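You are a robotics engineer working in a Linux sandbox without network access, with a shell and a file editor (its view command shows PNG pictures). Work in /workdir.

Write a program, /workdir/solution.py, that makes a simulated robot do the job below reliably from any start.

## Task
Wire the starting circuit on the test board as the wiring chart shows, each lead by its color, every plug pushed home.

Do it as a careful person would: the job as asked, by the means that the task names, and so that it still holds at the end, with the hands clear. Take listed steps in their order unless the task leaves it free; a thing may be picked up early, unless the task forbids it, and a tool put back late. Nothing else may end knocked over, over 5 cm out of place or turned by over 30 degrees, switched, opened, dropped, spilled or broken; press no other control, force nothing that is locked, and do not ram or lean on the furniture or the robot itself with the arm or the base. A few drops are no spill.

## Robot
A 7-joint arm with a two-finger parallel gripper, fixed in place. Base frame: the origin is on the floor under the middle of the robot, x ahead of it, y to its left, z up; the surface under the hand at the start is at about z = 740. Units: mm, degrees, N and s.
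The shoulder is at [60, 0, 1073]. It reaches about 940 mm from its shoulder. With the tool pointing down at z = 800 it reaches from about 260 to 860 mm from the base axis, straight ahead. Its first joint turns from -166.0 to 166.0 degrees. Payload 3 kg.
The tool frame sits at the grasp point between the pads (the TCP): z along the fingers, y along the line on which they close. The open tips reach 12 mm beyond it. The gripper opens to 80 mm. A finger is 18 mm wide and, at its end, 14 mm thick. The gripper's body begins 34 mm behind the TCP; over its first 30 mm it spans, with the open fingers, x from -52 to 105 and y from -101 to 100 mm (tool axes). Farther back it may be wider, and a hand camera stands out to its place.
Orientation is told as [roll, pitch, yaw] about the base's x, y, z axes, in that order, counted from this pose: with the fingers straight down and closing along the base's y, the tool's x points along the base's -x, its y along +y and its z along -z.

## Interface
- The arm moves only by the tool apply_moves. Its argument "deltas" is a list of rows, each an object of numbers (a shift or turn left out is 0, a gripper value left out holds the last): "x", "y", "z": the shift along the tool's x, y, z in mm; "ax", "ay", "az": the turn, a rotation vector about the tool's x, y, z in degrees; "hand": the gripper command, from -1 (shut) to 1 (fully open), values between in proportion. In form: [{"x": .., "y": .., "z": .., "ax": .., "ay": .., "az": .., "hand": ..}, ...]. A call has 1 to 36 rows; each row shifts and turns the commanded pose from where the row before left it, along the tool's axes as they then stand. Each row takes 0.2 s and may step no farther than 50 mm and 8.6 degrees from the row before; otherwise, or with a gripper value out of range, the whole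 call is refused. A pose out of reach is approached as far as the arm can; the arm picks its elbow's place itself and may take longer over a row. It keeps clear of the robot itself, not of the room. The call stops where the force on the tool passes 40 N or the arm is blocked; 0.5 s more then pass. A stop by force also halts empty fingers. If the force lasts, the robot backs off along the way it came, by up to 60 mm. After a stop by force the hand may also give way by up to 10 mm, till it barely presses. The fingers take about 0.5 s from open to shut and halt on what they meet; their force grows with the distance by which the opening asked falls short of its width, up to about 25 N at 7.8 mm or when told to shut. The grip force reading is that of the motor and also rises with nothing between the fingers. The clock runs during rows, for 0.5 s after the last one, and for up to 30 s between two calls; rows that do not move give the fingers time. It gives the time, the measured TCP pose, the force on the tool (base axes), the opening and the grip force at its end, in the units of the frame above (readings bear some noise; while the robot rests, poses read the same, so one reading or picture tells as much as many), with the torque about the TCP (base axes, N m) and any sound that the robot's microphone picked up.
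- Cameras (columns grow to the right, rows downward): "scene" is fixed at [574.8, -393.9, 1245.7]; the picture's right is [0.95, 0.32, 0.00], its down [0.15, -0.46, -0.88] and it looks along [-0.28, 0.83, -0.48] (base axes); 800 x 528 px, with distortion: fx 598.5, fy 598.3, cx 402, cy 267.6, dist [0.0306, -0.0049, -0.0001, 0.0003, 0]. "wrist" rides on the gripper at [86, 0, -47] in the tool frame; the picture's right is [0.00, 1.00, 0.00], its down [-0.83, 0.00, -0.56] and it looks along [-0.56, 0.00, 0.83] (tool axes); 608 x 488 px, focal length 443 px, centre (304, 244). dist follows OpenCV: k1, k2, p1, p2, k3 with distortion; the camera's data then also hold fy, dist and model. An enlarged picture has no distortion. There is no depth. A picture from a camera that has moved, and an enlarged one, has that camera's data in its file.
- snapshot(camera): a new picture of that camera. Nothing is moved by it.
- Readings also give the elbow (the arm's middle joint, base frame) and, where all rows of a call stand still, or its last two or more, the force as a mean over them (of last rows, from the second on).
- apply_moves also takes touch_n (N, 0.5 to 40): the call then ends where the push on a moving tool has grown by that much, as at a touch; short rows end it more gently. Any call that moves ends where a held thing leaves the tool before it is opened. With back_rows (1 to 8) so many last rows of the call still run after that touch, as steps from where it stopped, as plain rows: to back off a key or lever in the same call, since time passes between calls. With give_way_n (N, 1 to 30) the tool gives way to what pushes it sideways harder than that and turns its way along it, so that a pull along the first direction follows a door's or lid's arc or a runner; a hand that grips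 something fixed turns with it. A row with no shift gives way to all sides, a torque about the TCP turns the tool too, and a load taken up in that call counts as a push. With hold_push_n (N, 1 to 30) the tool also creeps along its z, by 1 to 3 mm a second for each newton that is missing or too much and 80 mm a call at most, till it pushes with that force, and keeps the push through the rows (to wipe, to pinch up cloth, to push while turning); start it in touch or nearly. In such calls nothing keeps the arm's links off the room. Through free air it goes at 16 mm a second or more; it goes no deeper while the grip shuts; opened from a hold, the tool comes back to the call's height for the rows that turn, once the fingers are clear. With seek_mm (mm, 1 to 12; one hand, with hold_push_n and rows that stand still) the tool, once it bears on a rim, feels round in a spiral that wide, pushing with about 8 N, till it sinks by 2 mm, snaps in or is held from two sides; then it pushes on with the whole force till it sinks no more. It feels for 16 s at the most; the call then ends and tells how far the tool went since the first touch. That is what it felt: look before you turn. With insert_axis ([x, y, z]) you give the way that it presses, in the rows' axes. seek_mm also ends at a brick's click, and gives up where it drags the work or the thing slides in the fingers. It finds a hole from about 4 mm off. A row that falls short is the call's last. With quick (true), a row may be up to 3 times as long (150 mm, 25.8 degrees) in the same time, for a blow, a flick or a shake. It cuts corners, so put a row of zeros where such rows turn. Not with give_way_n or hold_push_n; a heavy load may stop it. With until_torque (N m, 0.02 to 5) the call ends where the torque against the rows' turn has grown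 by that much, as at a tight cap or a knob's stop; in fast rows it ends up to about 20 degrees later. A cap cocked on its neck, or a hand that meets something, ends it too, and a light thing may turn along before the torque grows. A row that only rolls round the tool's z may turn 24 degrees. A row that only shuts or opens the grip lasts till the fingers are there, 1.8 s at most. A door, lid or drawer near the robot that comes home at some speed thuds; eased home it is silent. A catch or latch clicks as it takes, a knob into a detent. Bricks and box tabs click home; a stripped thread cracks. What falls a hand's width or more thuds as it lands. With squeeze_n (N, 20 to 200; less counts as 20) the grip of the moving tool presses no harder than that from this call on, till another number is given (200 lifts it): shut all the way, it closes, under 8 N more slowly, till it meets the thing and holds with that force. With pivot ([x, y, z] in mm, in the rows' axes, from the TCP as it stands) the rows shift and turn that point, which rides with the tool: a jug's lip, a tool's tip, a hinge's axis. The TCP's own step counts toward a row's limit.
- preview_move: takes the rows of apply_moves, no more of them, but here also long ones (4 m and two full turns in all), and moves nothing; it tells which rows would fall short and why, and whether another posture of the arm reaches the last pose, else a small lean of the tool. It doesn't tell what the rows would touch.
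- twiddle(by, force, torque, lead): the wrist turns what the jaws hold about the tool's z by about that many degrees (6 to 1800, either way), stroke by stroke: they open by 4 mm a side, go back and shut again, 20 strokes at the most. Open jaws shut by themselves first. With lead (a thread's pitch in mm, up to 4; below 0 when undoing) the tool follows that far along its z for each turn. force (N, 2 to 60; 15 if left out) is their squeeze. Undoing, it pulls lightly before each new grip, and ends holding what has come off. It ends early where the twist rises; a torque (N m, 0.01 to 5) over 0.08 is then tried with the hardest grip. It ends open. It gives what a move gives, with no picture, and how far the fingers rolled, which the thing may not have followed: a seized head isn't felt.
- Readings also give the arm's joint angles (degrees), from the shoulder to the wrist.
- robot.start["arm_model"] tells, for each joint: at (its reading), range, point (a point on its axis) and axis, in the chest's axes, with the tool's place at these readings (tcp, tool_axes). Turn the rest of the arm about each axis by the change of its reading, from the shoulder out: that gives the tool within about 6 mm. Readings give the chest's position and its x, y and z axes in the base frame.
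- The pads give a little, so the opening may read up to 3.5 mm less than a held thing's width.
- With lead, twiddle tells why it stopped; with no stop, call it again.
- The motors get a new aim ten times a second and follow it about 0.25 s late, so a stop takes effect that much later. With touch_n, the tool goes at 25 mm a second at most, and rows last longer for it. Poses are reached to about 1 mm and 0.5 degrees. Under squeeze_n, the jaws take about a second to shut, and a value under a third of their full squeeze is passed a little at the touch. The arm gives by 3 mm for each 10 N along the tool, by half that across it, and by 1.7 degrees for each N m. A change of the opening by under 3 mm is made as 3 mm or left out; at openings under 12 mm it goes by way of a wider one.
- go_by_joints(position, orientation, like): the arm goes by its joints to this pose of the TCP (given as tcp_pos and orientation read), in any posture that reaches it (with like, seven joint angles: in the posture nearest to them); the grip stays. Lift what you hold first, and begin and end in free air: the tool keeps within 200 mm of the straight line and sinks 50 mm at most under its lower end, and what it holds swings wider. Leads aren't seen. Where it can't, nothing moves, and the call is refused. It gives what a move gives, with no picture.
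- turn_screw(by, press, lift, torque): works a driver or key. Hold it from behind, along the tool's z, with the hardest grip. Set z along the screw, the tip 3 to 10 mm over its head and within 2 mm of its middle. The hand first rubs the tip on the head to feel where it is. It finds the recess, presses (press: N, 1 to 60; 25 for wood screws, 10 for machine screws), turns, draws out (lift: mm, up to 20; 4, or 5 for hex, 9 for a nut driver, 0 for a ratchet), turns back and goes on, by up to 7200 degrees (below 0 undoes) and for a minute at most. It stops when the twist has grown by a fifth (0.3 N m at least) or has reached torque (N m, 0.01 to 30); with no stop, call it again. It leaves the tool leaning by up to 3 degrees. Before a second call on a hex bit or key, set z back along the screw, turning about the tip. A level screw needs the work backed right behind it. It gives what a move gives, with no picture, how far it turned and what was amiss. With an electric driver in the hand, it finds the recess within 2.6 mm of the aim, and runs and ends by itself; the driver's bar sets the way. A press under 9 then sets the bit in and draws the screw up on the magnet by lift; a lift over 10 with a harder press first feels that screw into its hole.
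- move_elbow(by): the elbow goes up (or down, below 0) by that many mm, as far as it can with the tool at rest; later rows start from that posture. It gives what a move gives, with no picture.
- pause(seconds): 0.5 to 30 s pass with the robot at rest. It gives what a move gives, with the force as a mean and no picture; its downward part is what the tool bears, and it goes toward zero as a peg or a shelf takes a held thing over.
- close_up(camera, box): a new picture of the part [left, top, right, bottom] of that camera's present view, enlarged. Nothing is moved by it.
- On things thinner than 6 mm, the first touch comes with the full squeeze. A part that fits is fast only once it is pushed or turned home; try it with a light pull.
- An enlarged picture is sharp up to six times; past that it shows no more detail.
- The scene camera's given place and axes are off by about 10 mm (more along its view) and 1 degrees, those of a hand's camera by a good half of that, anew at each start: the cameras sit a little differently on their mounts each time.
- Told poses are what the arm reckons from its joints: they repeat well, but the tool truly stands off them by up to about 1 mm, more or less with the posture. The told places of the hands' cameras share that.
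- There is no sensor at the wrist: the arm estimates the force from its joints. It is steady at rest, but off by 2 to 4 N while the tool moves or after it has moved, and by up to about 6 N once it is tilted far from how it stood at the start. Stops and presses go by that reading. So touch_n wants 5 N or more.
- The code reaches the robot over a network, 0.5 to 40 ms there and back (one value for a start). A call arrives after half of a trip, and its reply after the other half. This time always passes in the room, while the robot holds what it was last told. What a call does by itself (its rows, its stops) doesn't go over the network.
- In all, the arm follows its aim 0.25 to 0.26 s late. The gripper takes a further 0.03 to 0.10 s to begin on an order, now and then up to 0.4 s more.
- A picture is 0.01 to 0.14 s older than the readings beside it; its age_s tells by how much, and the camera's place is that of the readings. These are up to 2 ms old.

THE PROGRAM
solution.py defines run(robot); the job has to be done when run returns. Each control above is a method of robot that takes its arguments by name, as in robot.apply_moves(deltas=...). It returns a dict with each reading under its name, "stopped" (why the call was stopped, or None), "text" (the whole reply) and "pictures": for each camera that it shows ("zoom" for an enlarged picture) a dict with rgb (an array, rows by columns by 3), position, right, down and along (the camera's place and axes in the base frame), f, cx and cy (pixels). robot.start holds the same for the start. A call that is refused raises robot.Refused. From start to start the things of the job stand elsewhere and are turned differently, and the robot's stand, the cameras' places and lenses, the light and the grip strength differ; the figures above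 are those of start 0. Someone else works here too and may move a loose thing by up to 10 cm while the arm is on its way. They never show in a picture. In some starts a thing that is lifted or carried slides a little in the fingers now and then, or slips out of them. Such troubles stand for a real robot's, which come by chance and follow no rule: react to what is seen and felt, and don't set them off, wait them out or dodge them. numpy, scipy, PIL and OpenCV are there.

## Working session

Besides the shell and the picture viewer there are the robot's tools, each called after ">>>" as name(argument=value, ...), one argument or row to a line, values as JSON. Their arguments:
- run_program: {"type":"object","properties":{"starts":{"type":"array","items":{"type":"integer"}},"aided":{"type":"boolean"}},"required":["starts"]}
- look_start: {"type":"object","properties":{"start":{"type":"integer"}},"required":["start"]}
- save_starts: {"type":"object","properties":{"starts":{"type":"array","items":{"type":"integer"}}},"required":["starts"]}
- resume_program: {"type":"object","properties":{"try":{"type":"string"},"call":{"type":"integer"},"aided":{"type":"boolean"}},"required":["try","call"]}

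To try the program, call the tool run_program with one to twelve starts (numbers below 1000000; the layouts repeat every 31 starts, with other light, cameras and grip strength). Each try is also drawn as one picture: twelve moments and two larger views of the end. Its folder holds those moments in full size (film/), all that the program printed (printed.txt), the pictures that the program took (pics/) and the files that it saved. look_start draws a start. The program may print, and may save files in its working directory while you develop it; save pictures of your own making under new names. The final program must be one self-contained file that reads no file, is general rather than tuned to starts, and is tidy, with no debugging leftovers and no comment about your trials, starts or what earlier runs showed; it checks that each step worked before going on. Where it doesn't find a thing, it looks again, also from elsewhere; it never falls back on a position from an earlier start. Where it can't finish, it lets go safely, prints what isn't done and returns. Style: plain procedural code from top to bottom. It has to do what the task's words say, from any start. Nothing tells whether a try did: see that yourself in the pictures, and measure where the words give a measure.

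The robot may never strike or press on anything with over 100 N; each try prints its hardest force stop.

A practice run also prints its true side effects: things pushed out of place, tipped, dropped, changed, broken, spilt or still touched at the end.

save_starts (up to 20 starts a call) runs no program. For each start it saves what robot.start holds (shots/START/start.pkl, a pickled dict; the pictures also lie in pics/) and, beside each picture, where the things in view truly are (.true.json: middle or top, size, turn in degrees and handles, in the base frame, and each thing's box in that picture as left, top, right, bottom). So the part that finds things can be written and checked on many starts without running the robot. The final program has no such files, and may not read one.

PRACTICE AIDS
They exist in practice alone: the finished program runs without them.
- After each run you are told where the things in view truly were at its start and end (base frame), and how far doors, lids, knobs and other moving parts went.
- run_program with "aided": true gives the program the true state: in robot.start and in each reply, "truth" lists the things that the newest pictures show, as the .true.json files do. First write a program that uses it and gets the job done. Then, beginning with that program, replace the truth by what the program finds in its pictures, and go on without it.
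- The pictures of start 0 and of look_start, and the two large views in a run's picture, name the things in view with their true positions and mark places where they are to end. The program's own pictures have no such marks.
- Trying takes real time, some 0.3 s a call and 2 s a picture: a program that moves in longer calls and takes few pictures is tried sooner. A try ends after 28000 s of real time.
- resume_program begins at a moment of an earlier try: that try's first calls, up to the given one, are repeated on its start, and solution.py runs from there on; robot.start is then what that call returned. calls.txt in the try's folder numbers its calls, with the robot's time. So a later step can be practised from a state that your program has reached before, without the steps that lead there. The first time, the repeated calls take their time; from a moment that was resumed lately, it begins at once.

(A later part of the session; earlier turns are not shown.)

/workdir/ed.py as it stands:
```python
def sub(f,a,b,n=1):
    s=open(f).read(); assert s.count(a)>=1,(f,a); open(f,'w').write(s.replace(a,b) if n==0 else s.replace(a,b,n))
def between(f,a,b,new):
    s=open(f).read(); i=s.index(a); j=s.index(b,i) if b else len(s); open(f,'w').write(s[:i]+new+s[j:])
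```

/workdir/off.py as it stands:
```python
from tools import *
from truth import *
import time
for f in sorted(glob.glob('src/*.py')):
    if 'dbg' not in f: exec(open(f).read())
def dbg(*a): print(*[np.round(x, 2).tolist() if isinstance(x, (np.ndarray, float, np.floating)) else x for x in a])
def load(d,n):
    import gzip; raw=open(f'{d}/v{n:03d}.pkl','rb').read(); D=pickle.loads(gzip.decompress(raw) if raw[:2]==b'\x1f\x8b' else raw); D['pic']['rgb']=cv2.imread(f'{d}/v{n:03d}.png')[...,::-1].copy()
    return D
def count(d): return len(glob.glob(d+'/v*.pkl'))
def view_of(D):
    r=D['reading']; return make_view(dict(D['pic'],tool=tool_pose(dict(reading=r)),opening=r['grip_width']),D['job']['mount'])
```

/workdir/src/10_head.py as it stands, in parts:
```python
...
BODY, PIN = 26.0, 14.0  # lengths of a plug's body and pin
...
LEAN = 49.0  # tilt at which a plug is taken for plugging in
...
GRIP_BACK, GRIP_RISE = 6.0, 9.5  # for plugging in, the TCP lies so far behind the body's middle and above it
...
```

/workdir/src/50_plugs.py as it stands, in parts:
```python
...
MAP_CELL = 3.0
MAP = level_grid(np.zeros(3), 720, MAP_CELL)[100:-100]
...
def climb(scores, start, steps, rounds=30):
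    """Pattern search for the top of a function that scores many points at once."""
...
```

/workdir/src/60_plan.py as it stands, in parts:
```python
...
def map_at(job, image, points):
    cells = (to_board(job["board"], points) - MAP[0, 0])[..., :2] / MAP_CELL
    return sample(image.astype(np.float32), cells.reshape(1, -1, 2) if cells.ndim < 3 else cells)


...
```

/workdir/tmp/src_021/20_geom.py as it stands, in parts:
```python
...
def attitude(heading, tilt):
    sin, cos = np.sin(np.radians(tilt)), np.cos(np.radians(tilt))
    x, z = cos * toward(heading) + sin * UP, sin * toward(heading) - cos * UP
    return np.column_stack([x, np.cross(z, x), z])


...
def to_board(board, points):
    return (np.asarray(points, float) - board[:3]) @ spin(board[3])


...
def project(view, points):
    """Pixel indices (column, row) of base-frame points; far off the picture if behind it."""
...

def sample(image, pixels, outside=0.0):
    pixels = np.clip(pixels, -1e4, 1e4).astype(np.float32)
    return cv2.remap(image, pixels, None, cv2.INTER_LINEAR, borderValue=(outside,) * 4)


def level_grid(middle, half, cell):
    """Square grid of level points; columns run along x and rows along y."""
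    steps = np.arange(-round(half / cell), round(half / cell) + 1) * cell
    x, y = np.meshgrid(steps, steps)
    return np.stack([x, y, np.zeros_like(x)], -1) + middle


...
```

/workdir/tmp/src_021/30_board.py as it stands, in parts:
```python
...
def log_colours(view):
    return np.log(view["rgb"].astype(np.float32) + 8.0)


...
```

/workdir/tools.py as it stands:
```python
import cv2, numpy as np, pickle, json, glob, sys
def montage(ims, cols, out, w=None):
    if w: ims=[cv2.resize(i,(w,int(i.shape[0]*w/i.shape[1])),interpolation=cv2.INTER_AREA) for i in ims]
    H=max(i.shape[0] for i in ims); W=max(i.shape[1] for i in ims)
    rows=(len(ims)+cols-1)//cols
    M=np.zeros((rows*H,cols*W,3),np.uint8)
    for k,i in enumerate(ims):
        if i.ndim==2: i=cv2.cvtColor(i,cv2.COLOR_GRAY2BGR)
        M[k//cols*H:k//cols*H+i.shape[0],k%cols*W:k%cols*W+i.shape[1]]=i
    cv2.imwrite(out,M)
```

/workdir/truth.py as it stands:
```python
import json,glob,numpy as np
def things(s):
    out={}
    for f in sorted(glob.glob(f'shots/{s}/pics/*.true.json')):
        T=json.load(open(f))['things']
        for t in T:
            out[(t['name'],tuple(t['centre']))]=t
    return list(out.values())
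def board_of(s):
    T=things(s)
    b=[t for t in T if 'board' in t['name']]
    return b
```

View /workdir/tmp/m1.png

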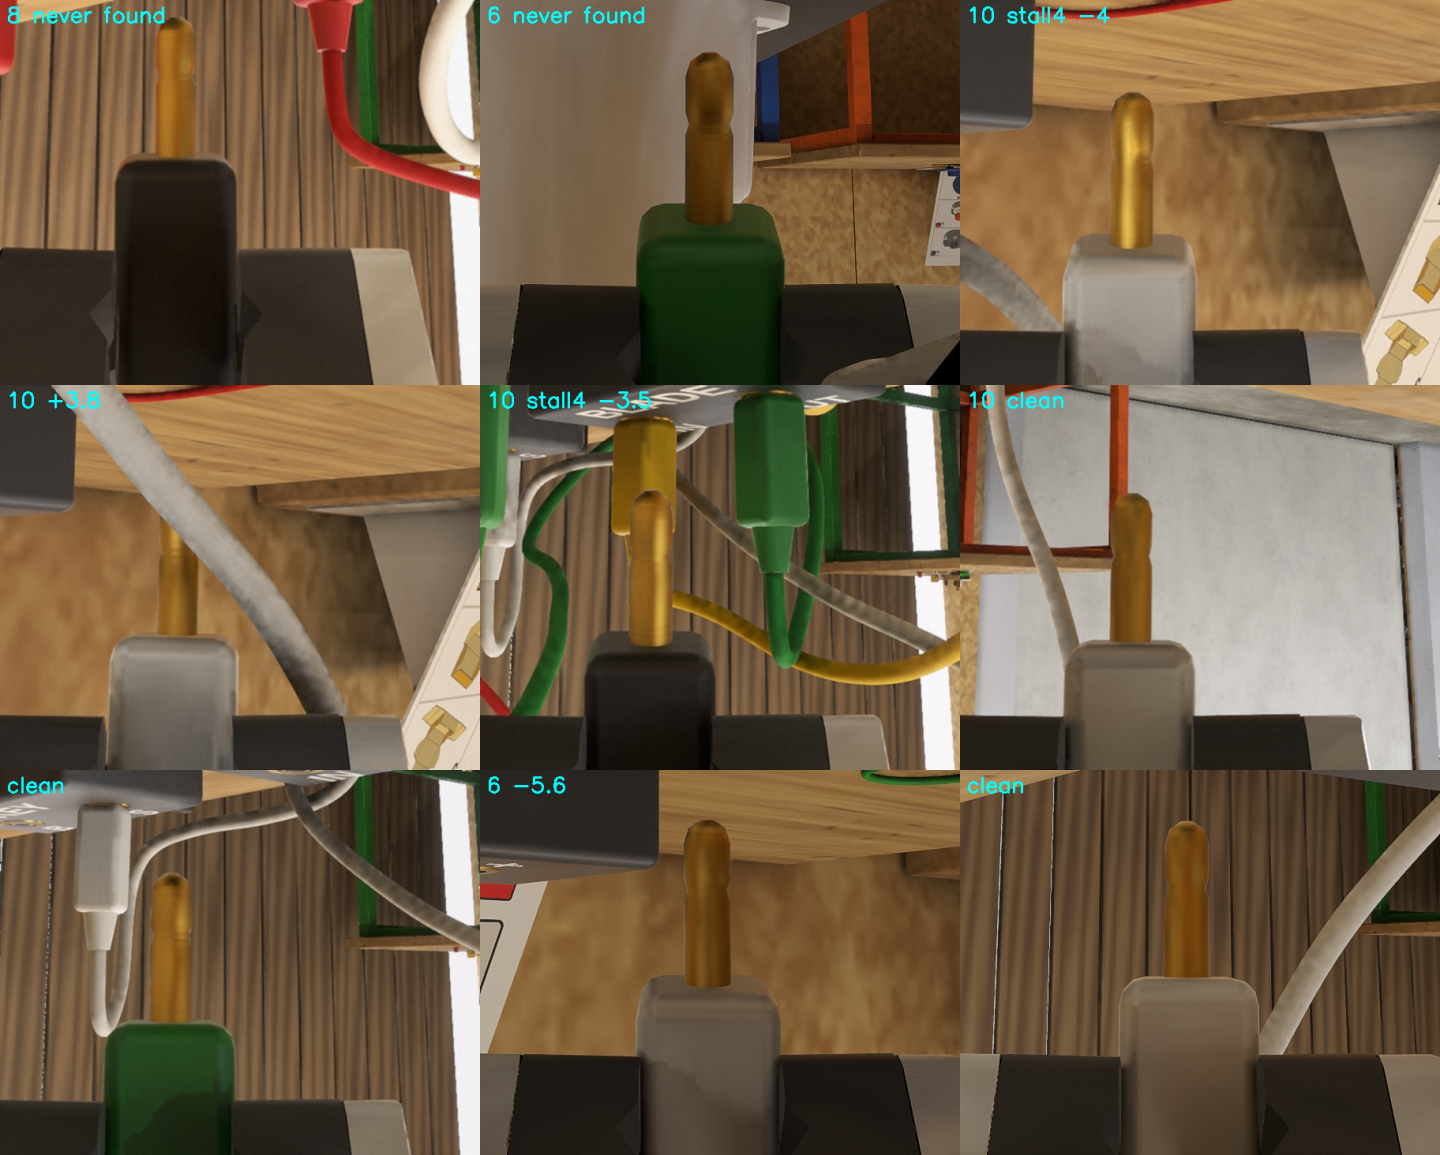

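```bash
cd /workdir && python - <<'E'
from ed import *
between('src/20_geom.py','def sample(','def level_grid','''def sample(image, pixels, outside=0.0):
    """The image's values at an array of pixels of any shape."""
    flat = np.clip(pixels, -1e4, 1e4).astype(np.float32).reshape(-1, 2)
    rows = np.resize(flat, (len(flat) // 2048 + 1, 2048, 2))
    values = cv2.remap(image, rows, None, cv2.INTER_LINEAR, borderValue=(outside,) * 4)
    return values.reshape(-1, *image.shape[2:])[:len(flat)].reshape(pixels.shape[:-1] + image.shape[2:])


''')
sub('src/60_plan.py','''    cells = (to_board(job["board"], points) - MAP[0, 0])[..., :2] / MAP_CELL
    return sample(image.astype(np.float32), cells.reshape(1, -1, 2) if cells.ndim < 3 else cells)''','''    return sample(image.astype(np.float32), (to_board(job["board"], points) - MAP[0, 0])[..., :2] / MAP_CELL)''')
E
cp src/55_hold.py tmp/55_old.py
cat > src/55_hold.py <<'E'


# ---------------------------------------------------------------- seeing the plug in the hand

# A hold tells where the root of the pin would be from the TCP if the plug sat straight (along the plug, across it
# and toward the camera), and by how much the plug has pitched, pin toward the camera, about the pads' middle.
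NOMINAL_HOLD = np.array([GRIP_BACK + BODY / 2, 0, -GRIP_RISE, 0])
PADS = np.array([3.0, 0, -GRIP_RISE])


def held_points(holds, points):
    """For each hold, where points of the plug, counted from the root of its pin, are in the tool's axes."""
    along, across, near = np.moveaxis(holds[:, None, :3] + points - PADS, 2, 0)
    cos, sin = np.cos(np.radians(holds[:, 3:])), np.sin(np.radians(holds[:, 3:]))
    return (np.stack([along * cos - near * sin, across, along * sin + near * cos], -1) + PADS) @ attitude(0, LEAN)


def held_outline(face_shows):
    """Points on the outline of a held plug and their outward directions; it differs if the body's end face shows."""
    rows = [(t, 2, 0, 0, 1) for t in np.arange(1.5, 7, 0.5)]
    rows += [(PIN - 2 + 2 * np.cos(a), 2 * np.sin(a), 0, np.cos(a), np.sin(a)) for a in np.radians(np.arange(5, 96, 10))]
    rows += [(0, y, 1.8 if face_shows else 4.5, 1, 0) for y in np.arange(0.1, 1.6, 0.2)]
    rows += [(0, y, -4.5 if face_shows else 4.5, 1, 0) for y in np.arange(2.5, 4.1, 0.2)]
    rows += [(t, 6, 4.2, 0, 1) for t in np.arange(-6, -2, 0.4)]
    rows = np.vstack([rows, np.array(rows) * [1, -1, 1, 1, -1]])
    return rows[:, :3], np.column_stack([rows[:, 3:], np.zeros(len(rows))])


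def fit_hold(view):
    """How the plug sits in the fingers: (how sharply its outline shows there, hold)."""
    image = cv2.GaussianBlur(log_colours(view), (0, 0), 0.002 * view["f"])
    position, axes = view["tool"]
    outlines = held_outline(False), held_outline(True)

    def scores(holds):
        root, tip = np.moveaxis(held_points(holds, np.array([(0, 0, 0), (PIN, 0, 0)])) @ axes.T + position, 1, 0)
        face_shows = (((view["eye"] - root) * (tip - root)).sum(1) > 0)[:, None, None]
        points, normals = (np.where(face_shows, shown, hidden) for hidden, shown in zip(*outlines))
        inner, outer = (sample(image, project(view, held_points(holds, points + gap * normals) @ axes.T + position)) for gap in (-0.3, 0.3))
        return np.sqrt(np.minimum(np.linalg.norm(inner - outer, axis=2), 0.6)).mean(1)

    holds = NOMINAL_HOLD + [(along, across, 0, pitch) for along in np.arange(-7, 8, 0.3) for across in np.arange(-1.8, 1.9, 0.3)
                            for pitch in range(-20, 25, 4)]
    return climb(scores, holds[scores(holds).argmax()], [0.15, 0.15, 0, 1.5])
E
cat > t_hold2.py <<'E'
from off import *
import re
from multiprocessing import Pool
items=[]
for r in sys.argv[1:]:
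  for d in sorted(glob.glob(f'runs/{r}_start*'),key=lambda d:int(d.split('start')[1])):
    for l in open(d+'/log.txt'):
        if l.startswith('   pic'): n=int(l.split()[1])
        if l.startswith('hold'): cur=[d,n,l.strip(),[]]; items.append(cur)
        if l.startswith('probe'):
            v=re.findall(r'-?\d+\.\d+',l); cur[3].append((float(v[0]),round(14-float(v[2]),1),'snap' in l))
def f(it):
    cv2.setNumThreads(1)
    t=time.time(); s,h=fit_hold(view_of(load(it[0],it[1]))); return s,h,time.time()-t
with Pool(8) as p: R=p.map(f,items)
pickle.dump((items,R),open('tmp/holds.pkl','wb'))
for it,(s,h,t) in sorted(zip(items,R),key=lambda x:x[1][1][3]):
    pr=it[3]
    if abs(h[3])>6 or len(pr)!=1 or not pr[0][2]:
        print(it[0][5:],it[1],'%.2f a%.1f p%.1f off %.1f |'%(s,h[0],h[3],-30*np.sin(np.radians(h[3]))),' '.join('%.1f/%.1f%s'%(a,b,'!'*c) for a,b,c in pr))
print(np.round(sorted(h[3] for it,(s,h,t) in zip(items,R) if len(it[3])==1 and it[3][0][2])).astype(int), np.mean([t for s,h,t in R]))
E
nproc; python t_hold2.py 021 024
```

```text
2
024_start13 36 0.73 a19.1 p-27.2 off 13.7 | -0.7/13.4!
024_start14 35 0.62 a18.4 p-25.8 off 13.1 | -0.9/-0.1 -2.8/6.6 1.1/13.5!
021_start8 42 0.73 a19.3 p-23.1 off 11.8 | -0.1/13.5!
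021_start8 31 0.75 a18.9 p-22.8 off 11.6 | 0.7/14.2!
024_start10 24 0.59 a19.0 p-20.7 off 10.6 | -0.8/0.6 -3.8/0.8 1.6/0.5 -2.0/0.6 -6.2/0.7 0.5/0.6 3.8/14.4!
024_start11 35 0.55 a18.6 p-15.7 off 8.1 | -0.2/14.4!
024_start8 67 0.51 a22.5 p-14.8 off 7.7 | 
021_start4 35 0.66 a18.4 p-9.9 off 5.1 | 0.3/14.2!
024_start12 64 0.71 a17.1 p-8.8 off 4.6 | -1.0/-0.4 -3.5/6.7 0.4/14.0!
024_start8 79 0.67 a20.7 p-8.0 off 4.2 | 0.3/13.2!
024_start8 83 0.72 a20.1 p-7.6 off 4.0 | 0.3/-0.5 -1.6/-0.2 -3.0/-0.2 2.8/-0.2 -3.1/1.1 -2.4/2.5 6.4/4.4 -1.6/17.7
024_start14 46 0.67 a17.5 p-7.5 off 3.9 | -0.1/-0.4 -1.6/13.2!
021_start10 27 0.74 a19.5 p-4.4 off 2.3 | 0.1/1.1 -2.5/-0.0 -4.5/0.2 2.0/1.3 -1.6/0.2 -6.1/0.2 -3.0/0.1 3.6/0.2
024_start14 75 0.72 a16.7 p-2.7 off 1.4 | -1.6/6.7 -0.2/9.8
021_start11 28 0.63 a19.5 p-1.9 off 1.0 | 2.0/14.7
024_start13 70 0.77 a20.7 p-1.5 off 0.8 | 0.2/1.3 -2.9/0.1 2.1/10.3 0.7/15.1!
021_start7 28 0.73 a17.3 p-1.1 off 0.6 | -1.0/1.1 -1.6/4.0 0.8/0.4 -2.2/5.4 0.3/10.0
021_start5 28 0.43 a17.4 p-0.1 off 0.0 | 
021_start8 63 0.77 a19.2 p0.0 off -0.0 | -0.9/1.0 -2.1/7.2 1.8/14.2!
024_start8 15 0.76 a19.6 p0.0 off -0.0 | 0.1/1.9 -2.3/0.6 -4.8/0.8 0.9/14.7!
024_start8 19 0.68 a18.1 p0.6 off -0.3 | -0.2/6.8 -0.3/14.2!
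024_start14 23 0.68 a19.8 p1.5 off -0.8 | -1.6/9.5 0.5/11.4
021_start4 55 0.77 a19.4 p1.8 off -1.0 | -1.0/1.2 -2.4/7.4 1.0/13.7!
024_start14 64 0.77 a19.2 p2.8 off -1.5 | -0.2/9.9 0.2/13.9!
021_start9 19 0.72 a18.8 p3.0 off -1.6 | -1.4/0.3 0.9/0.1 -3.3/10.1 -0.1/10.2!
021_start5 20 0.74 a19.8 p3.3 off -1.7 | -0.3/10.4 0.4/15.2!
021_start10 67 0.75 a18.6 p3.5 off -1.8 | -0.1/-0.3 -3.2/6.9 0.7/13.9!
021_start6 20 0.66 a18.0 p3.7 off -1.9 | -0.8/0.1 -3.5/9.6 0.3/14.8!
021_start8 49 0.77 a18.7 p3.7 off -1.9 | -1.2/1.0 -1.3/13.8!
024_start13 59 0.63 a19.8 p3.8 off -2.0 | -0.8/-0.4 -3.1/13.3!
021_start6 49 0.77 a22.2 p4.0 off -2.1 | -1.0/-0.1 -3.5/1.1 1.3/0.1 -0.1/0.2 -4.2/6.6 0.9/14.2!
024_start8 63 0.77 a20.4 p4.0 off -2.1 | -0.8/1.7 -1.0/8.2 1.0/14.8!
024_start11 20 0.68 a18.6 p4.4 off -2.3 | -1.0/7.2 0.9/10.4
024_start12 16 0.72 a20.6 p4.4 off -2.3 | -0.6/0.8 -1.9/14.5!
024_start14 15 0.75 a20.1 p4.5 off -2.3 | -0.3/1.1 -3.2/8.7 0.3/15.3!
024_start14 31 0.77 a19.9 p5.4 off -2.8 | -1.2/1.5 0.8/0.3 -2.0/7.2 1.2/13.7!
024_start14 53 0.77 a19.3 p5.5 off -2.9 | -0.4/-0.1 -3.2/7.0 0.3/9.6
024_start8 30 0.66 a20.1 p5.8 off -3.1 | -0.9/1.1 -1.9/4.5 1.3/-0.3 -2.1/6.7 0.8/8.9
021_start6 16 0.71 a19.5 p6.0 off -3.1 | -1.7/1.5 0.3/0.9 -1.8/10.3 0.0/15.1!
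024_start12 60 0.77 a19.9 p6.2 off -3.3 | -1.5/14.8!
024_start11 16 0.76 a20.0 p6.4 off -3.3 | -1.1/0.9 -2.5/8.8 -0.1/14.4!
024_start9 30 0.69 a18.2 p6.4 off -3.4 | 0.1/7.2 0.5/13.8!
024_start8 34 0.75 a19.4 p6.5 off -3.4 | -0.1/14.5!
024_start13 43 0.76 a19.3 p6.7 off -3.5 | -2.3/7.3 -0.5/13.8!
021_start6 28 0.77 a19.1 p6.9 off -3.6 | -1.0/-0.4 -0.8/14.2!
021_start10 35 0.77 a17.9 p6.9 off -3.6 | -1.0/0.0 -3.5/7.1 0.2/13.7!
024_start8 41 0.75 a20.0 p6.9 off -3.6 | -2.7/14.3!
024_start14 19 0.67 a19.2 p7.0 off -3.6 | -2.9/6.6 0.3/10.2
024_start10 69 0.72 a19.5 p7.2 off -3.7 | -1.2/0.1 1.7/-0.1 -3.2/4.0 -0.1/-0.1 -3.5/3.7 -3.5/3.9 -3.5/3.4 -3.8/3.7
024_start12 27 0.77 a19.5 p7.4 off -3.9 | -1.3/14.1!
021_start4 51 0.77 a19.3 p7.5 off -3.9 | -1.3/1.6 1.5/0.7 -1.1/9.6 0.1/15.2!
021_start9 84 0.77 a18.0 p7.7 off -4.0 | -1.4/13.6!
021_start7 46 0.76 a19.2 p7.8 off -4.1 | -0.6/15.1!
024_start12 45 0.77 a19.2 p7.8 off -4.1 | -0.7/0.0 -1.8/13.9!
024_start14 39 0.76 a19.7 p8.2 off -4.3 | -0.4/0.2 -3.2/7.4 0.6/14.7!
021_start9 88 0.54 a18.2 p8.7 off -4.5 | -1.4/13.2!
024_start13 66 0.77 a15.6 p8.7 off -4.5 | 
024_start6 20 0.67 a19.4 p8.8 off -4.6 | -0.8/0.6 -2.7/0.6 1.4/0.6 -5.6/6.2 -1.1/14.4!
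024_start13 55 0.76 a19.6 p8.8 off -4.6 | -1.2/-0.3 -3.6/0.8 1.2/-0.3 -4.9/3.7 0.6/-0.4 -2.3/-0.5 3.5/-0.3 -4.8/3.9
021_start6 39 0.74 a18.2 p9.0 off -4.7 | -0.2/7.0 1.1/13.6!
021_start8 19 0.67 a18.3 p9.1 off -4.8 | -1.9/5.7 -0.6/14.0!
024_start10 20 0.68 a20.9 p9.3 off -4.8 | -1.0/-0.6 -3.9/3.9 1.9/-0.1 -4.0/4.1 0.8/-0.5 -3.6/4.0 -1.8/-0.4 -7.0/-0.5
021_start4 27 0.76 a19.2 p9.8 off -5.1 | -0.7/0.0 -3.4/0.0 1.4/0.1 -5.7/3.6 -1.4/0.1 3.7/-0.1 -1.8/-0.1 0.2/-0.1
021_start11 32 0.77 a20.0 p10.2 off -5.3 | -0.6/-0.2 -2.9/-0.2 2.2/-0.1 -4.4/7.1 1.2/13.6!
021_start10 58 0.73 a19.9 p11.8 off -6.1 | -1.1/-0.7 -4.8/3.7 0.9/-0.7 -2.3/-0.6 -4.9/3.3 2.5/-0.4 -2.1/-0.7 -5.3/1.6
024_start6 57 0.77 a19.5 p12.4 off -6.5 | -0.9/2.9 -3.2/2.3 1.8/2.2 -4.9/2.1 0.9/2.3 -1.5/2.4 -6.7/2.3 -2.2/2.4
024_start9 41 0.61 a18.7 p13.9 off -7.2 | -0.8/13.3!
021_start4 31 0.77 a20.6 p15.9 off -8.2 | -0.5/0.2 0.4/0.6 -3.2/7.5 1.7/14.2!
021_start8 27 0.53 a22.8 p20.5 off -10.5 | 
[-27 -23 -23 -16 -10  -8  -5  -5  -4  -4  -3  -3  -3  -3  -3  -3  -3  -2
  -2  -2  -2  -2  -2  -2  -2  -2  -2  -2  -2  -2  -2  -1  -1  -1  -1  -1
  -1  -1  -1  -1  -1   0   0   0   0   0   0   0   0   0   0   0   0   0
   0   0   0   0   0   0   0   0   0   0   0   0   0   0   1   1   1   1
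   1   1   1   1   1   1   2   2   2   2   2   2   2   2   2   2   2   3
   3   3   3   3   3   4   4   4   4   4   4   4   4   5   6   7   7   7
   8   8   9  14] 0.7559028628343594
```

```bash
cd /workdir && cat > t_hold3.py <<'E'
from off import *
ims=[]
for a in sys.argv[1:]:
    r,s,n=a.split(':'); v=view_of(load(f'runs/{r}_start{s}',int(n))); sc,h=fit_hold(v)
    im=v['rgb'][...,::-1].copy(); position,axes=v['tool']
    root,tip=held_points(h[None],np.array([(0,0,0),(PIN,0,0)]))[0]@axes.T+position
    pts,_=held_outline((v['eye']-root)@(tip-root)>0)
    for p in project(v,held_points(h[None],pts)[0]@axes.T+position): cv2.circle(im,tuple(np.rint(p).astype(int).tolist()),1,(255,0,255),-1)
    cv2.putText(im,'%s %.2f p%.0f'%(a,sc,h[3]),(8,28),0,0.9,(255,255,0),2); ims.append(im)
montage(ims,4,'tmp/m1.png',w=420)
E
python t_hold3.py 024:13:36 024:14:35 021:8:42 021:8:31 024:10:24 024:11:35 021:4:35 024:12:64 024:8:79 024:14:46 024:9:41 021:4:31
```

```text
(no output)
```

View /workdir/tmp/m1.png

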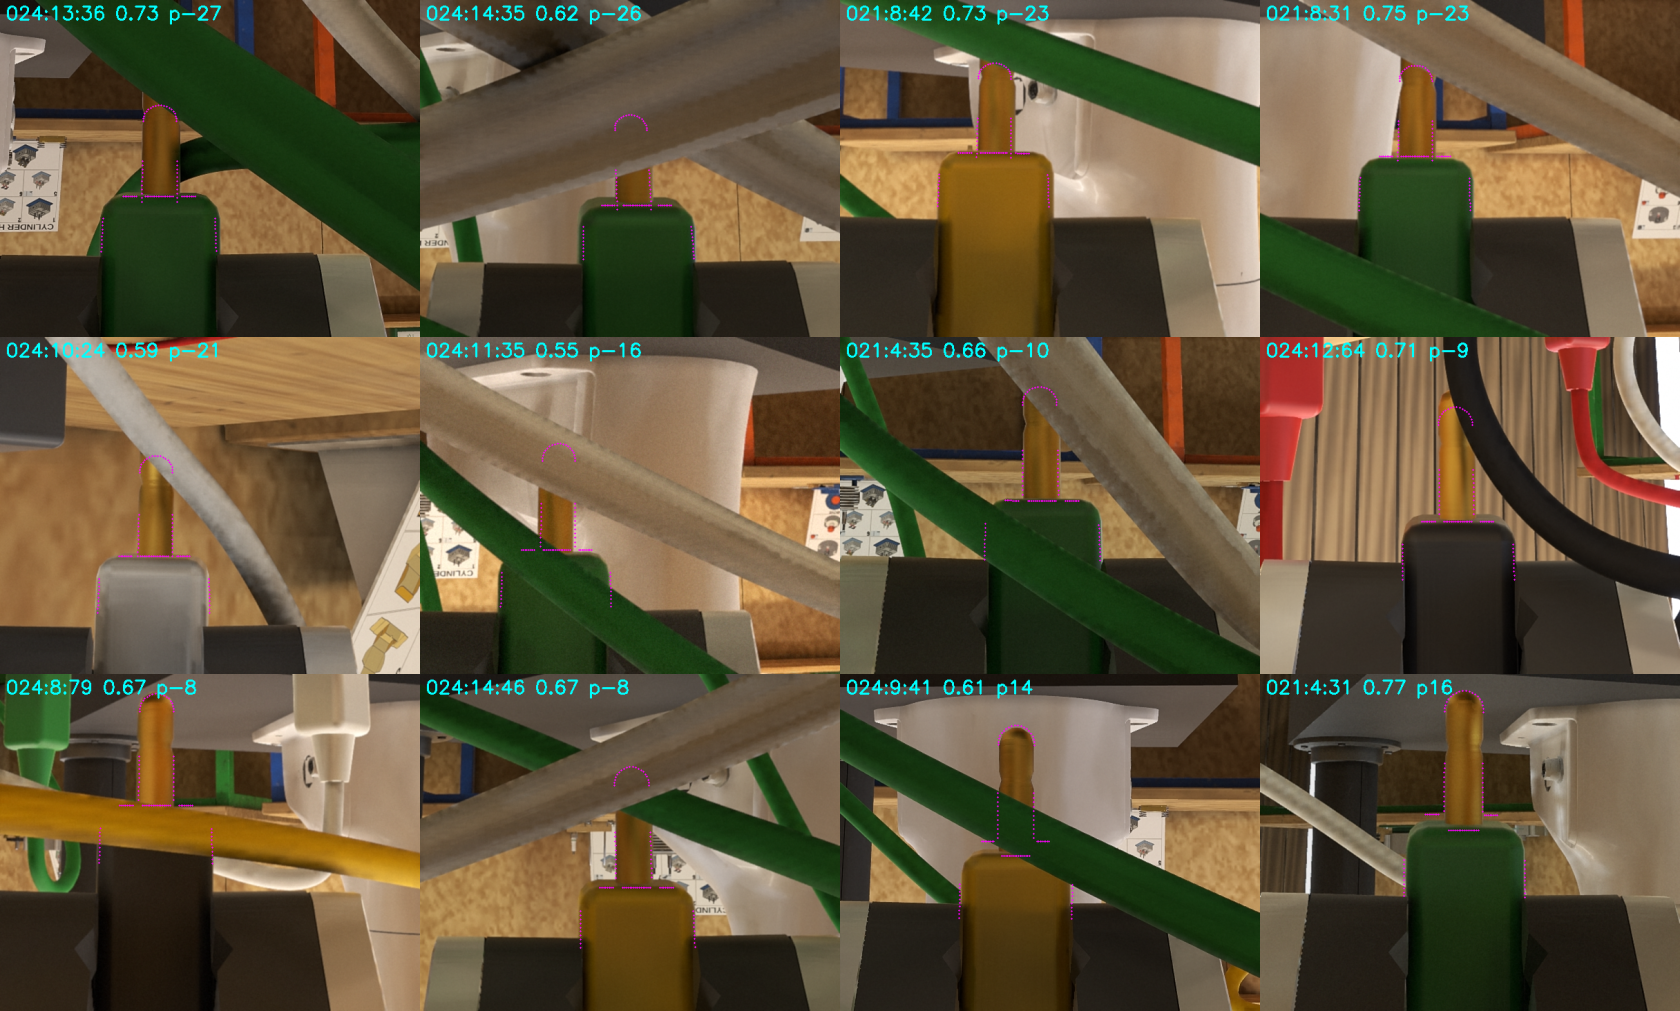

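```bash
cd /workdir && python - <<'E'
from ed import *
sub('src/55_hold.py','''        return np.sqrt(np.minimum(np.linalg.norm(inner - outer, axis=2), 0.6)).mean(1)
''','''        sharpness = np.sqrt(np.minimum(np.linalg.norm(inner - outer, axis=2), 0.6)).mean(1)
        return sharpness - 0.006 * np.maximum(-holds[:, 3], 0) - 0.001 * np.maximum(holds[:, 3], 0)
''')
sub('src/55_hold.py','range(-20, 25, 4)','range(-16, 21, 4)')
E
python t_hold2.py 021 024 | cut -c1-130 | (head -14; echo ...; tail -14)
```

```text
024_start8 79 0.63 a20.8 p-6.5 off 3.4 | 0.3/13.2!
024_start8 67 0.45 a22.5 p-2.3 off 1.2 | 
021_start4 31 0.76 a19.9 p0.0 off -0.0 | -0.5/0.2 0.4/0.6 -3.2/7.5 1.7/14.2!
021_start4 55 0.77 a19.3 p0.0 off -0.0 | -1.0/1.2 -2.4/7.4 1.0/13.7!
021_start5 28 0.43 a17.5 p0.0 off -0.0 | 
021_start7 28 0.73 a17.2 p0.0 off -0.0 | -1.0/1.1 -1.6/4.0 0.8/0.4 -2.2/5.4 0.3/10.0
021_start8 63 0.77 a19.2 p0.0 off -0.0 | -0.9/1.0 -2.1/7.2 1.8/14.2!
021_start10 27 0.74 a19.3 p0.0 off -0.0 | 0.1/1.1 -2.5/-0.0 -4.5/0.2 2.0/1.3 -1.6/0.2 -6.1/0.2 -3.0/0.1 3.6/0.2
021_start11 28 0.62 a19.5 p0.0 off -0.0 | 2.0/14.7
024_start8 15 0.76 a19.6 p0.0 off -0.0 | 0.1/1.9 -2.3/0.6 -4.8/0.8 0.9/14.7!
024_start8 83 0.71 a19.8 p0.0 off -0.0 | 0.3/-0.5 -1.6/-0.2 -3.0/-0.2 2.8/-0.2 -3.1/1.1 -2.4/2.5 6.4/4.4 -1.6/17.7
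024_start10 24 0.56 a19.5 p0.0 off -0.0 | -0.8/0.6 -3.8/0.8 1.6/0.5 -2.0/0.6 -6.2/0.7 0.5/0.6 3.8/14.4!
024_start12 64 0.71 a17.3 p0.0 off -0.0 | -1.0/-0.4 -3.5/6.7 0.4/14.0!
024_start13 55 0.75 a18.9 p0.0 off -0.0 | -1.2/-0.3 -3.6/0.8 1.2/-0.3 -4.9/3.7 0.6/-0.4 -2.3/-0.5 3.5/-0.3 -4.8/3.9
...
3.2/2.3 1.8/2.2 -4.9/2.1 0.9/2.3 -1.5/2.4 -6.7/2.3 -2.2/2.4
[-6 -1  0  0  0  0  0  0  0  0  0  0  0  0  0  0  0  0  0  0  0  0  0  0
  0  0  0  0  0  0  0  0  0  0  0  0  0  0  0  0  0  0  0  0  0  0  0  0
  0  0  0  0  0  0  0  0  0  0  0  0  0  0  0  0  0  0  0  0  0  0  0  0
  0  0  0  0  0  0  0  0  0  0  0  0  0  0  0  0  0  0  1  1  1  1  1  1
  1  1  1  1  2  2  2  2  2  2  3  3  3  4  4  6] 0.6222697246574356
```

```bash
cd /workdir && cat > t_hold4.py <<'E'
from off import *
from multiprocessing import Pool
items,R=pickle.load(open('tmp/holds.pkl','rb'))
VAR=[(0.3,0.6,0.002,0,0),(0.2,0.6,0.002,0,0),(0.2,1.5,0.002,0,0),(0.15,1.0,0.001,0,0),(0.15,0.4,0.001,0,0),(0.1,0.3,0.001,0,0)]
def f(k):
    cv2.setNumThreads(1)
    it=items[k]; view=view_of(load(it[0],it[1])); position, axes = view["tool"]; outlines = held_outline(False), held_outline(True); out=[]
    for g,cap,blur,_,_ in VAR:
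        image = cv2.GaussianBlur(log_colours(view), (0, 0), blur * view["f"])
        holds=np.array([[R[k][1][0]+a,R[k][1][1]+b,-GRIP_RISE,p] for p in range(-16,23,2) for a in np.arange(-2.5,2.6,0.12) for b in (-0.1,0,0.1)])
        root, tip = np.moveaxis(held_points(holds, np.array([(0, 0, 0), (PIN, 0, 0)])) @ axes.T + position, 1, 0)
        face_shows = (((view["eye"] - root) * (tip - root)).sum(1) > 0)[:, None, None]
        points, normals = (np.where(face_shows, shown, hidden) for hidden, shown in zip(*outlines))
        inner, outer = (sample(image, project(view, held_points(holds, points + gap * normals) @ axes.T + position)) for gap in (-g, g))
        out.append(np.sqrt(np.minimum(np.linalg.norm(inner - outer, axis=2), cap)).mean(1).reshape(20,-1).max(1))
    return out
with Pool(2) as p: S=np.array(p.map(f,range(len(items))))
np.save('tmp/holdS.npy',S)
E
python t_hold4.py; cat > t_hold5.py <<'E'
import pickle,numpy as np
items,R=pickle.load(open('tmp/holds.pkl','rb')); S=np.load('tmp/holdS.npy'); P=np.arange(-16,23,2)
ent=[]
for it in items:
    e=[a for a,d,s in it[3] if s or d>3.2]; first=[(a,d,s) for a,d,s in it[3] if s or d>3.2]
    ent.append(np.nan if not e else e[0]-(0 if first[0][2] or first[0][1]>9 else 0.7*np.sign(-e[0])))
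ent=np.array(ent); ok=~np.isnan(ent)
print('base',(np.abs(ent+0.9)[ok]>2).sum(),(np.abs(ent+0.9)[ok]>3.5).sum(),ok.sum())
for v in range(S.shape[1]):
  for neg,pos in ((0,0),(0.002,0),(0.004,0),(0.004,0.0005),(0.006,0.001)):
    p=P[(S[:,v]-neg*np.maximum(-P,0)-pos*np.maximum(P,0)).argmax(1)]
    e=np.abs(-0.5*p-ent)[ok]; print(v,neg,pos,(e>2).sum(),(e>3.5).sum(),'%.2f'%np.minimum(e,4).mean(),end=' | ')
  print()
E
python t_hold5.py
```

```text
base 27 9 161
0 0 0 35 16 1.28 | 0 0.002 0 31 12 1.15 | 0 0.004 0 28 12 1.07 | 0 0.004 0.0005 28 10 1.08 | 0 0.006 0.001 25 7 1.00 | 
1 0 0 34 15 1.25 | 1 0.002 0 26 10 1.12 | 1 0.004 0 26 9 1.08 | 1 0.004 0.0005 25 8 1.05 | 1 0.006 0.001 23 6 0.97 | 
2 0 0 44 17 1.36 | 2 0.002 0 36 14 1.24 | 2 0.004 0 29 10 1.12 | 2 0.004 0.0005 29 11 1.13 | 2 0.006 0.001 27 9 1.07 | 
3 0 0 50 20 1.51 | 3 0.002 0 47 15 1.42 | 3 0.004 0 38 12 1.28 | 3 0.004 0.0005 39 12 1.30 | 3 0.006 0.001 32 10 1.20 | 
4 0 0 29 15 1.19 | 4 0.002 0 26 12 1.09 | 4 0.004 0 23 9 0.99 | 4 0.004 0.0005 22 9 0.97 | 4 0.006 0.001 21 7 0.91 | 
5 0 0 29 14 1.21 | 5 0.002 0 26 11 1.07 | 5 0.004 0 22 9 1.01 | 5 0.004 0.0005 21 9 0.98 | 5 0.006 0.001 21 7 0.95 | 
```

```bash
cd /workdir && cat >> t_hold5.py <<'E'
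v=4; sc=S[:,v].max(1); p=P[(S[:,v]-0.003*np.maximum(-P,0)).argmax(1)]
print(np.percentile(sc,[5,10,25,50,75,90]))
for k in np.argsort(p):
    if ok[k] and (abs(-0.5*p[k]-ent[k])>2.2 or abs(ent[k]+0.9)>3): print(items[k][0][5:],items[k][1],'%.3f'%sc[k],p[k],'%.1f'%(-0.5*p[k]),'%.1f'%ent[k],' '.join('%.1f/%.1f%s'%(a,b,'!'*c) for a,b,c in items[k][3][:5]))
E
python t_hold5.py | tail -n +8
```

```text
[0.51239349 0.55036205 0.60348827 0.62211245 0.62999547 0.63210722]
021_start4 35 0.536 -8 4.0 0.3 0.3/14.2!
024_start14 46 0.551 -6 3.0 -1.6 -0.1/-0.4 -1.6/13.2!
021_start7 28 0.591 0 -0.0 -2.3 -1.0/1.1 -1.6/4.0 0.8/0.4 -2.2/5.4 0.3/10.0
024_start8 83 0.556 0 -0.0 7.1 0.3/-0.5 -1.6/-0.2 -3.0/-0.2 2.8/-0.2 -3.1/1.1
024_start10 24 0.472 0 -0.0 3.8 -0.8/0.6 -3.8/0.8 1.6/0.5 -2.0/0.6 -6.2/0.7
024_start13 59 0.521 0 -0.0 -3.1 -0.8/-0.4 -3.1/13.3!
024_start12 64 0.571 0 -0.0 -4.2 -1.0/-0.4 -3.5/6.7 0.4/14.0!
024_start14 75 0.567 0 -0.0 -2.3 -1.6/6.7 -0.2/9.8
024_start14 35 0.489 0 -0.0 -3.5 -0.9/-0.1 -2.8/6.6 1.1/13.5!
021_start6 49 0.632 2 -1.0 -4.9 -1.0/-0.1 -3.5/1.1 1.3/0.1 -0.1/0.2 -4.2/6.6
021_start9 19 0.609 2 -1.0 -3.3 -1.4/0.3 0.9/0.1 -3.3/10.1 -0.1/10.2!
021_start5 50 0.630 4 -2.0 1.0 1.0/13.6!
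021_start4 31 0.622 4 -2.0 -3.9 -0.5/0.2 0.4/0.6 -3.2/7.5 1.7/14.2!
024_start13 55 0.616 6 -3.0 -5.6 -1.2/-0.3 -3.6/0.8 1.2/-0.3 -4.9/3.7 0.6/-0.4
021_start11 32 0.627 6 -3.0 -5.1 -0.6/-0.2 -2.9/-0.2 2.2/-0.1 -4.4/7.1 1.2/13.6!
021_start10 67 0.625 6 -3.0 -3.9 -0.1/-0.3 -3.2/6.9 0.7/13.9!
021_start10 35 0.617 6 -3.0 -4.2 -1.0/0.0 -3.5/7.1 0.2/13.7!
024_start6 20 0.566 8 -4.0 -6.3 -0.8/0.6 -2.7/0.6 1.4/0.6 -5.6/6.2 -1.1/14.4!
024_start10 69 0.611 8 -4.0 -3.9 -1.2/0.1 1.7/-0.1 -3.2/4.0 -0.1/-0.1 -3.5/3.7
024_start14 39 0.621 8 -4.0 -3.9 -0.4/0.2 -3.2/7.4 0.6/14.7!
024_start9 30 0.555 8 -4.0 0.8 0.1/7.2 0.5/13.8!
021_start6 39 0.603 10 -5.0 -0.9 -0.2/7.0 1.1/13.6!
021_start4 27 0.622 10 -5.0 -6.4 -0.7/0.0 -3.4/0.0 1.4/0.1 -5.7/3.6 -1.4/0.1
024_start10 20 0.580 10 -5.0 -4.6 -1.0/-0.6 -3.9/3.9 1.9/-0.1 -4.0/4.1 0.8/-0.5
021_start10 58 0.621 10 -5.0 -5.5 -1.1/-0.7 -4.8/3.7 0.9/-0.7 -2.3/-0.6 -4.9/3.3
024_start8 79 0.543 18 -9.0 0.3 0.3/13.2!
```

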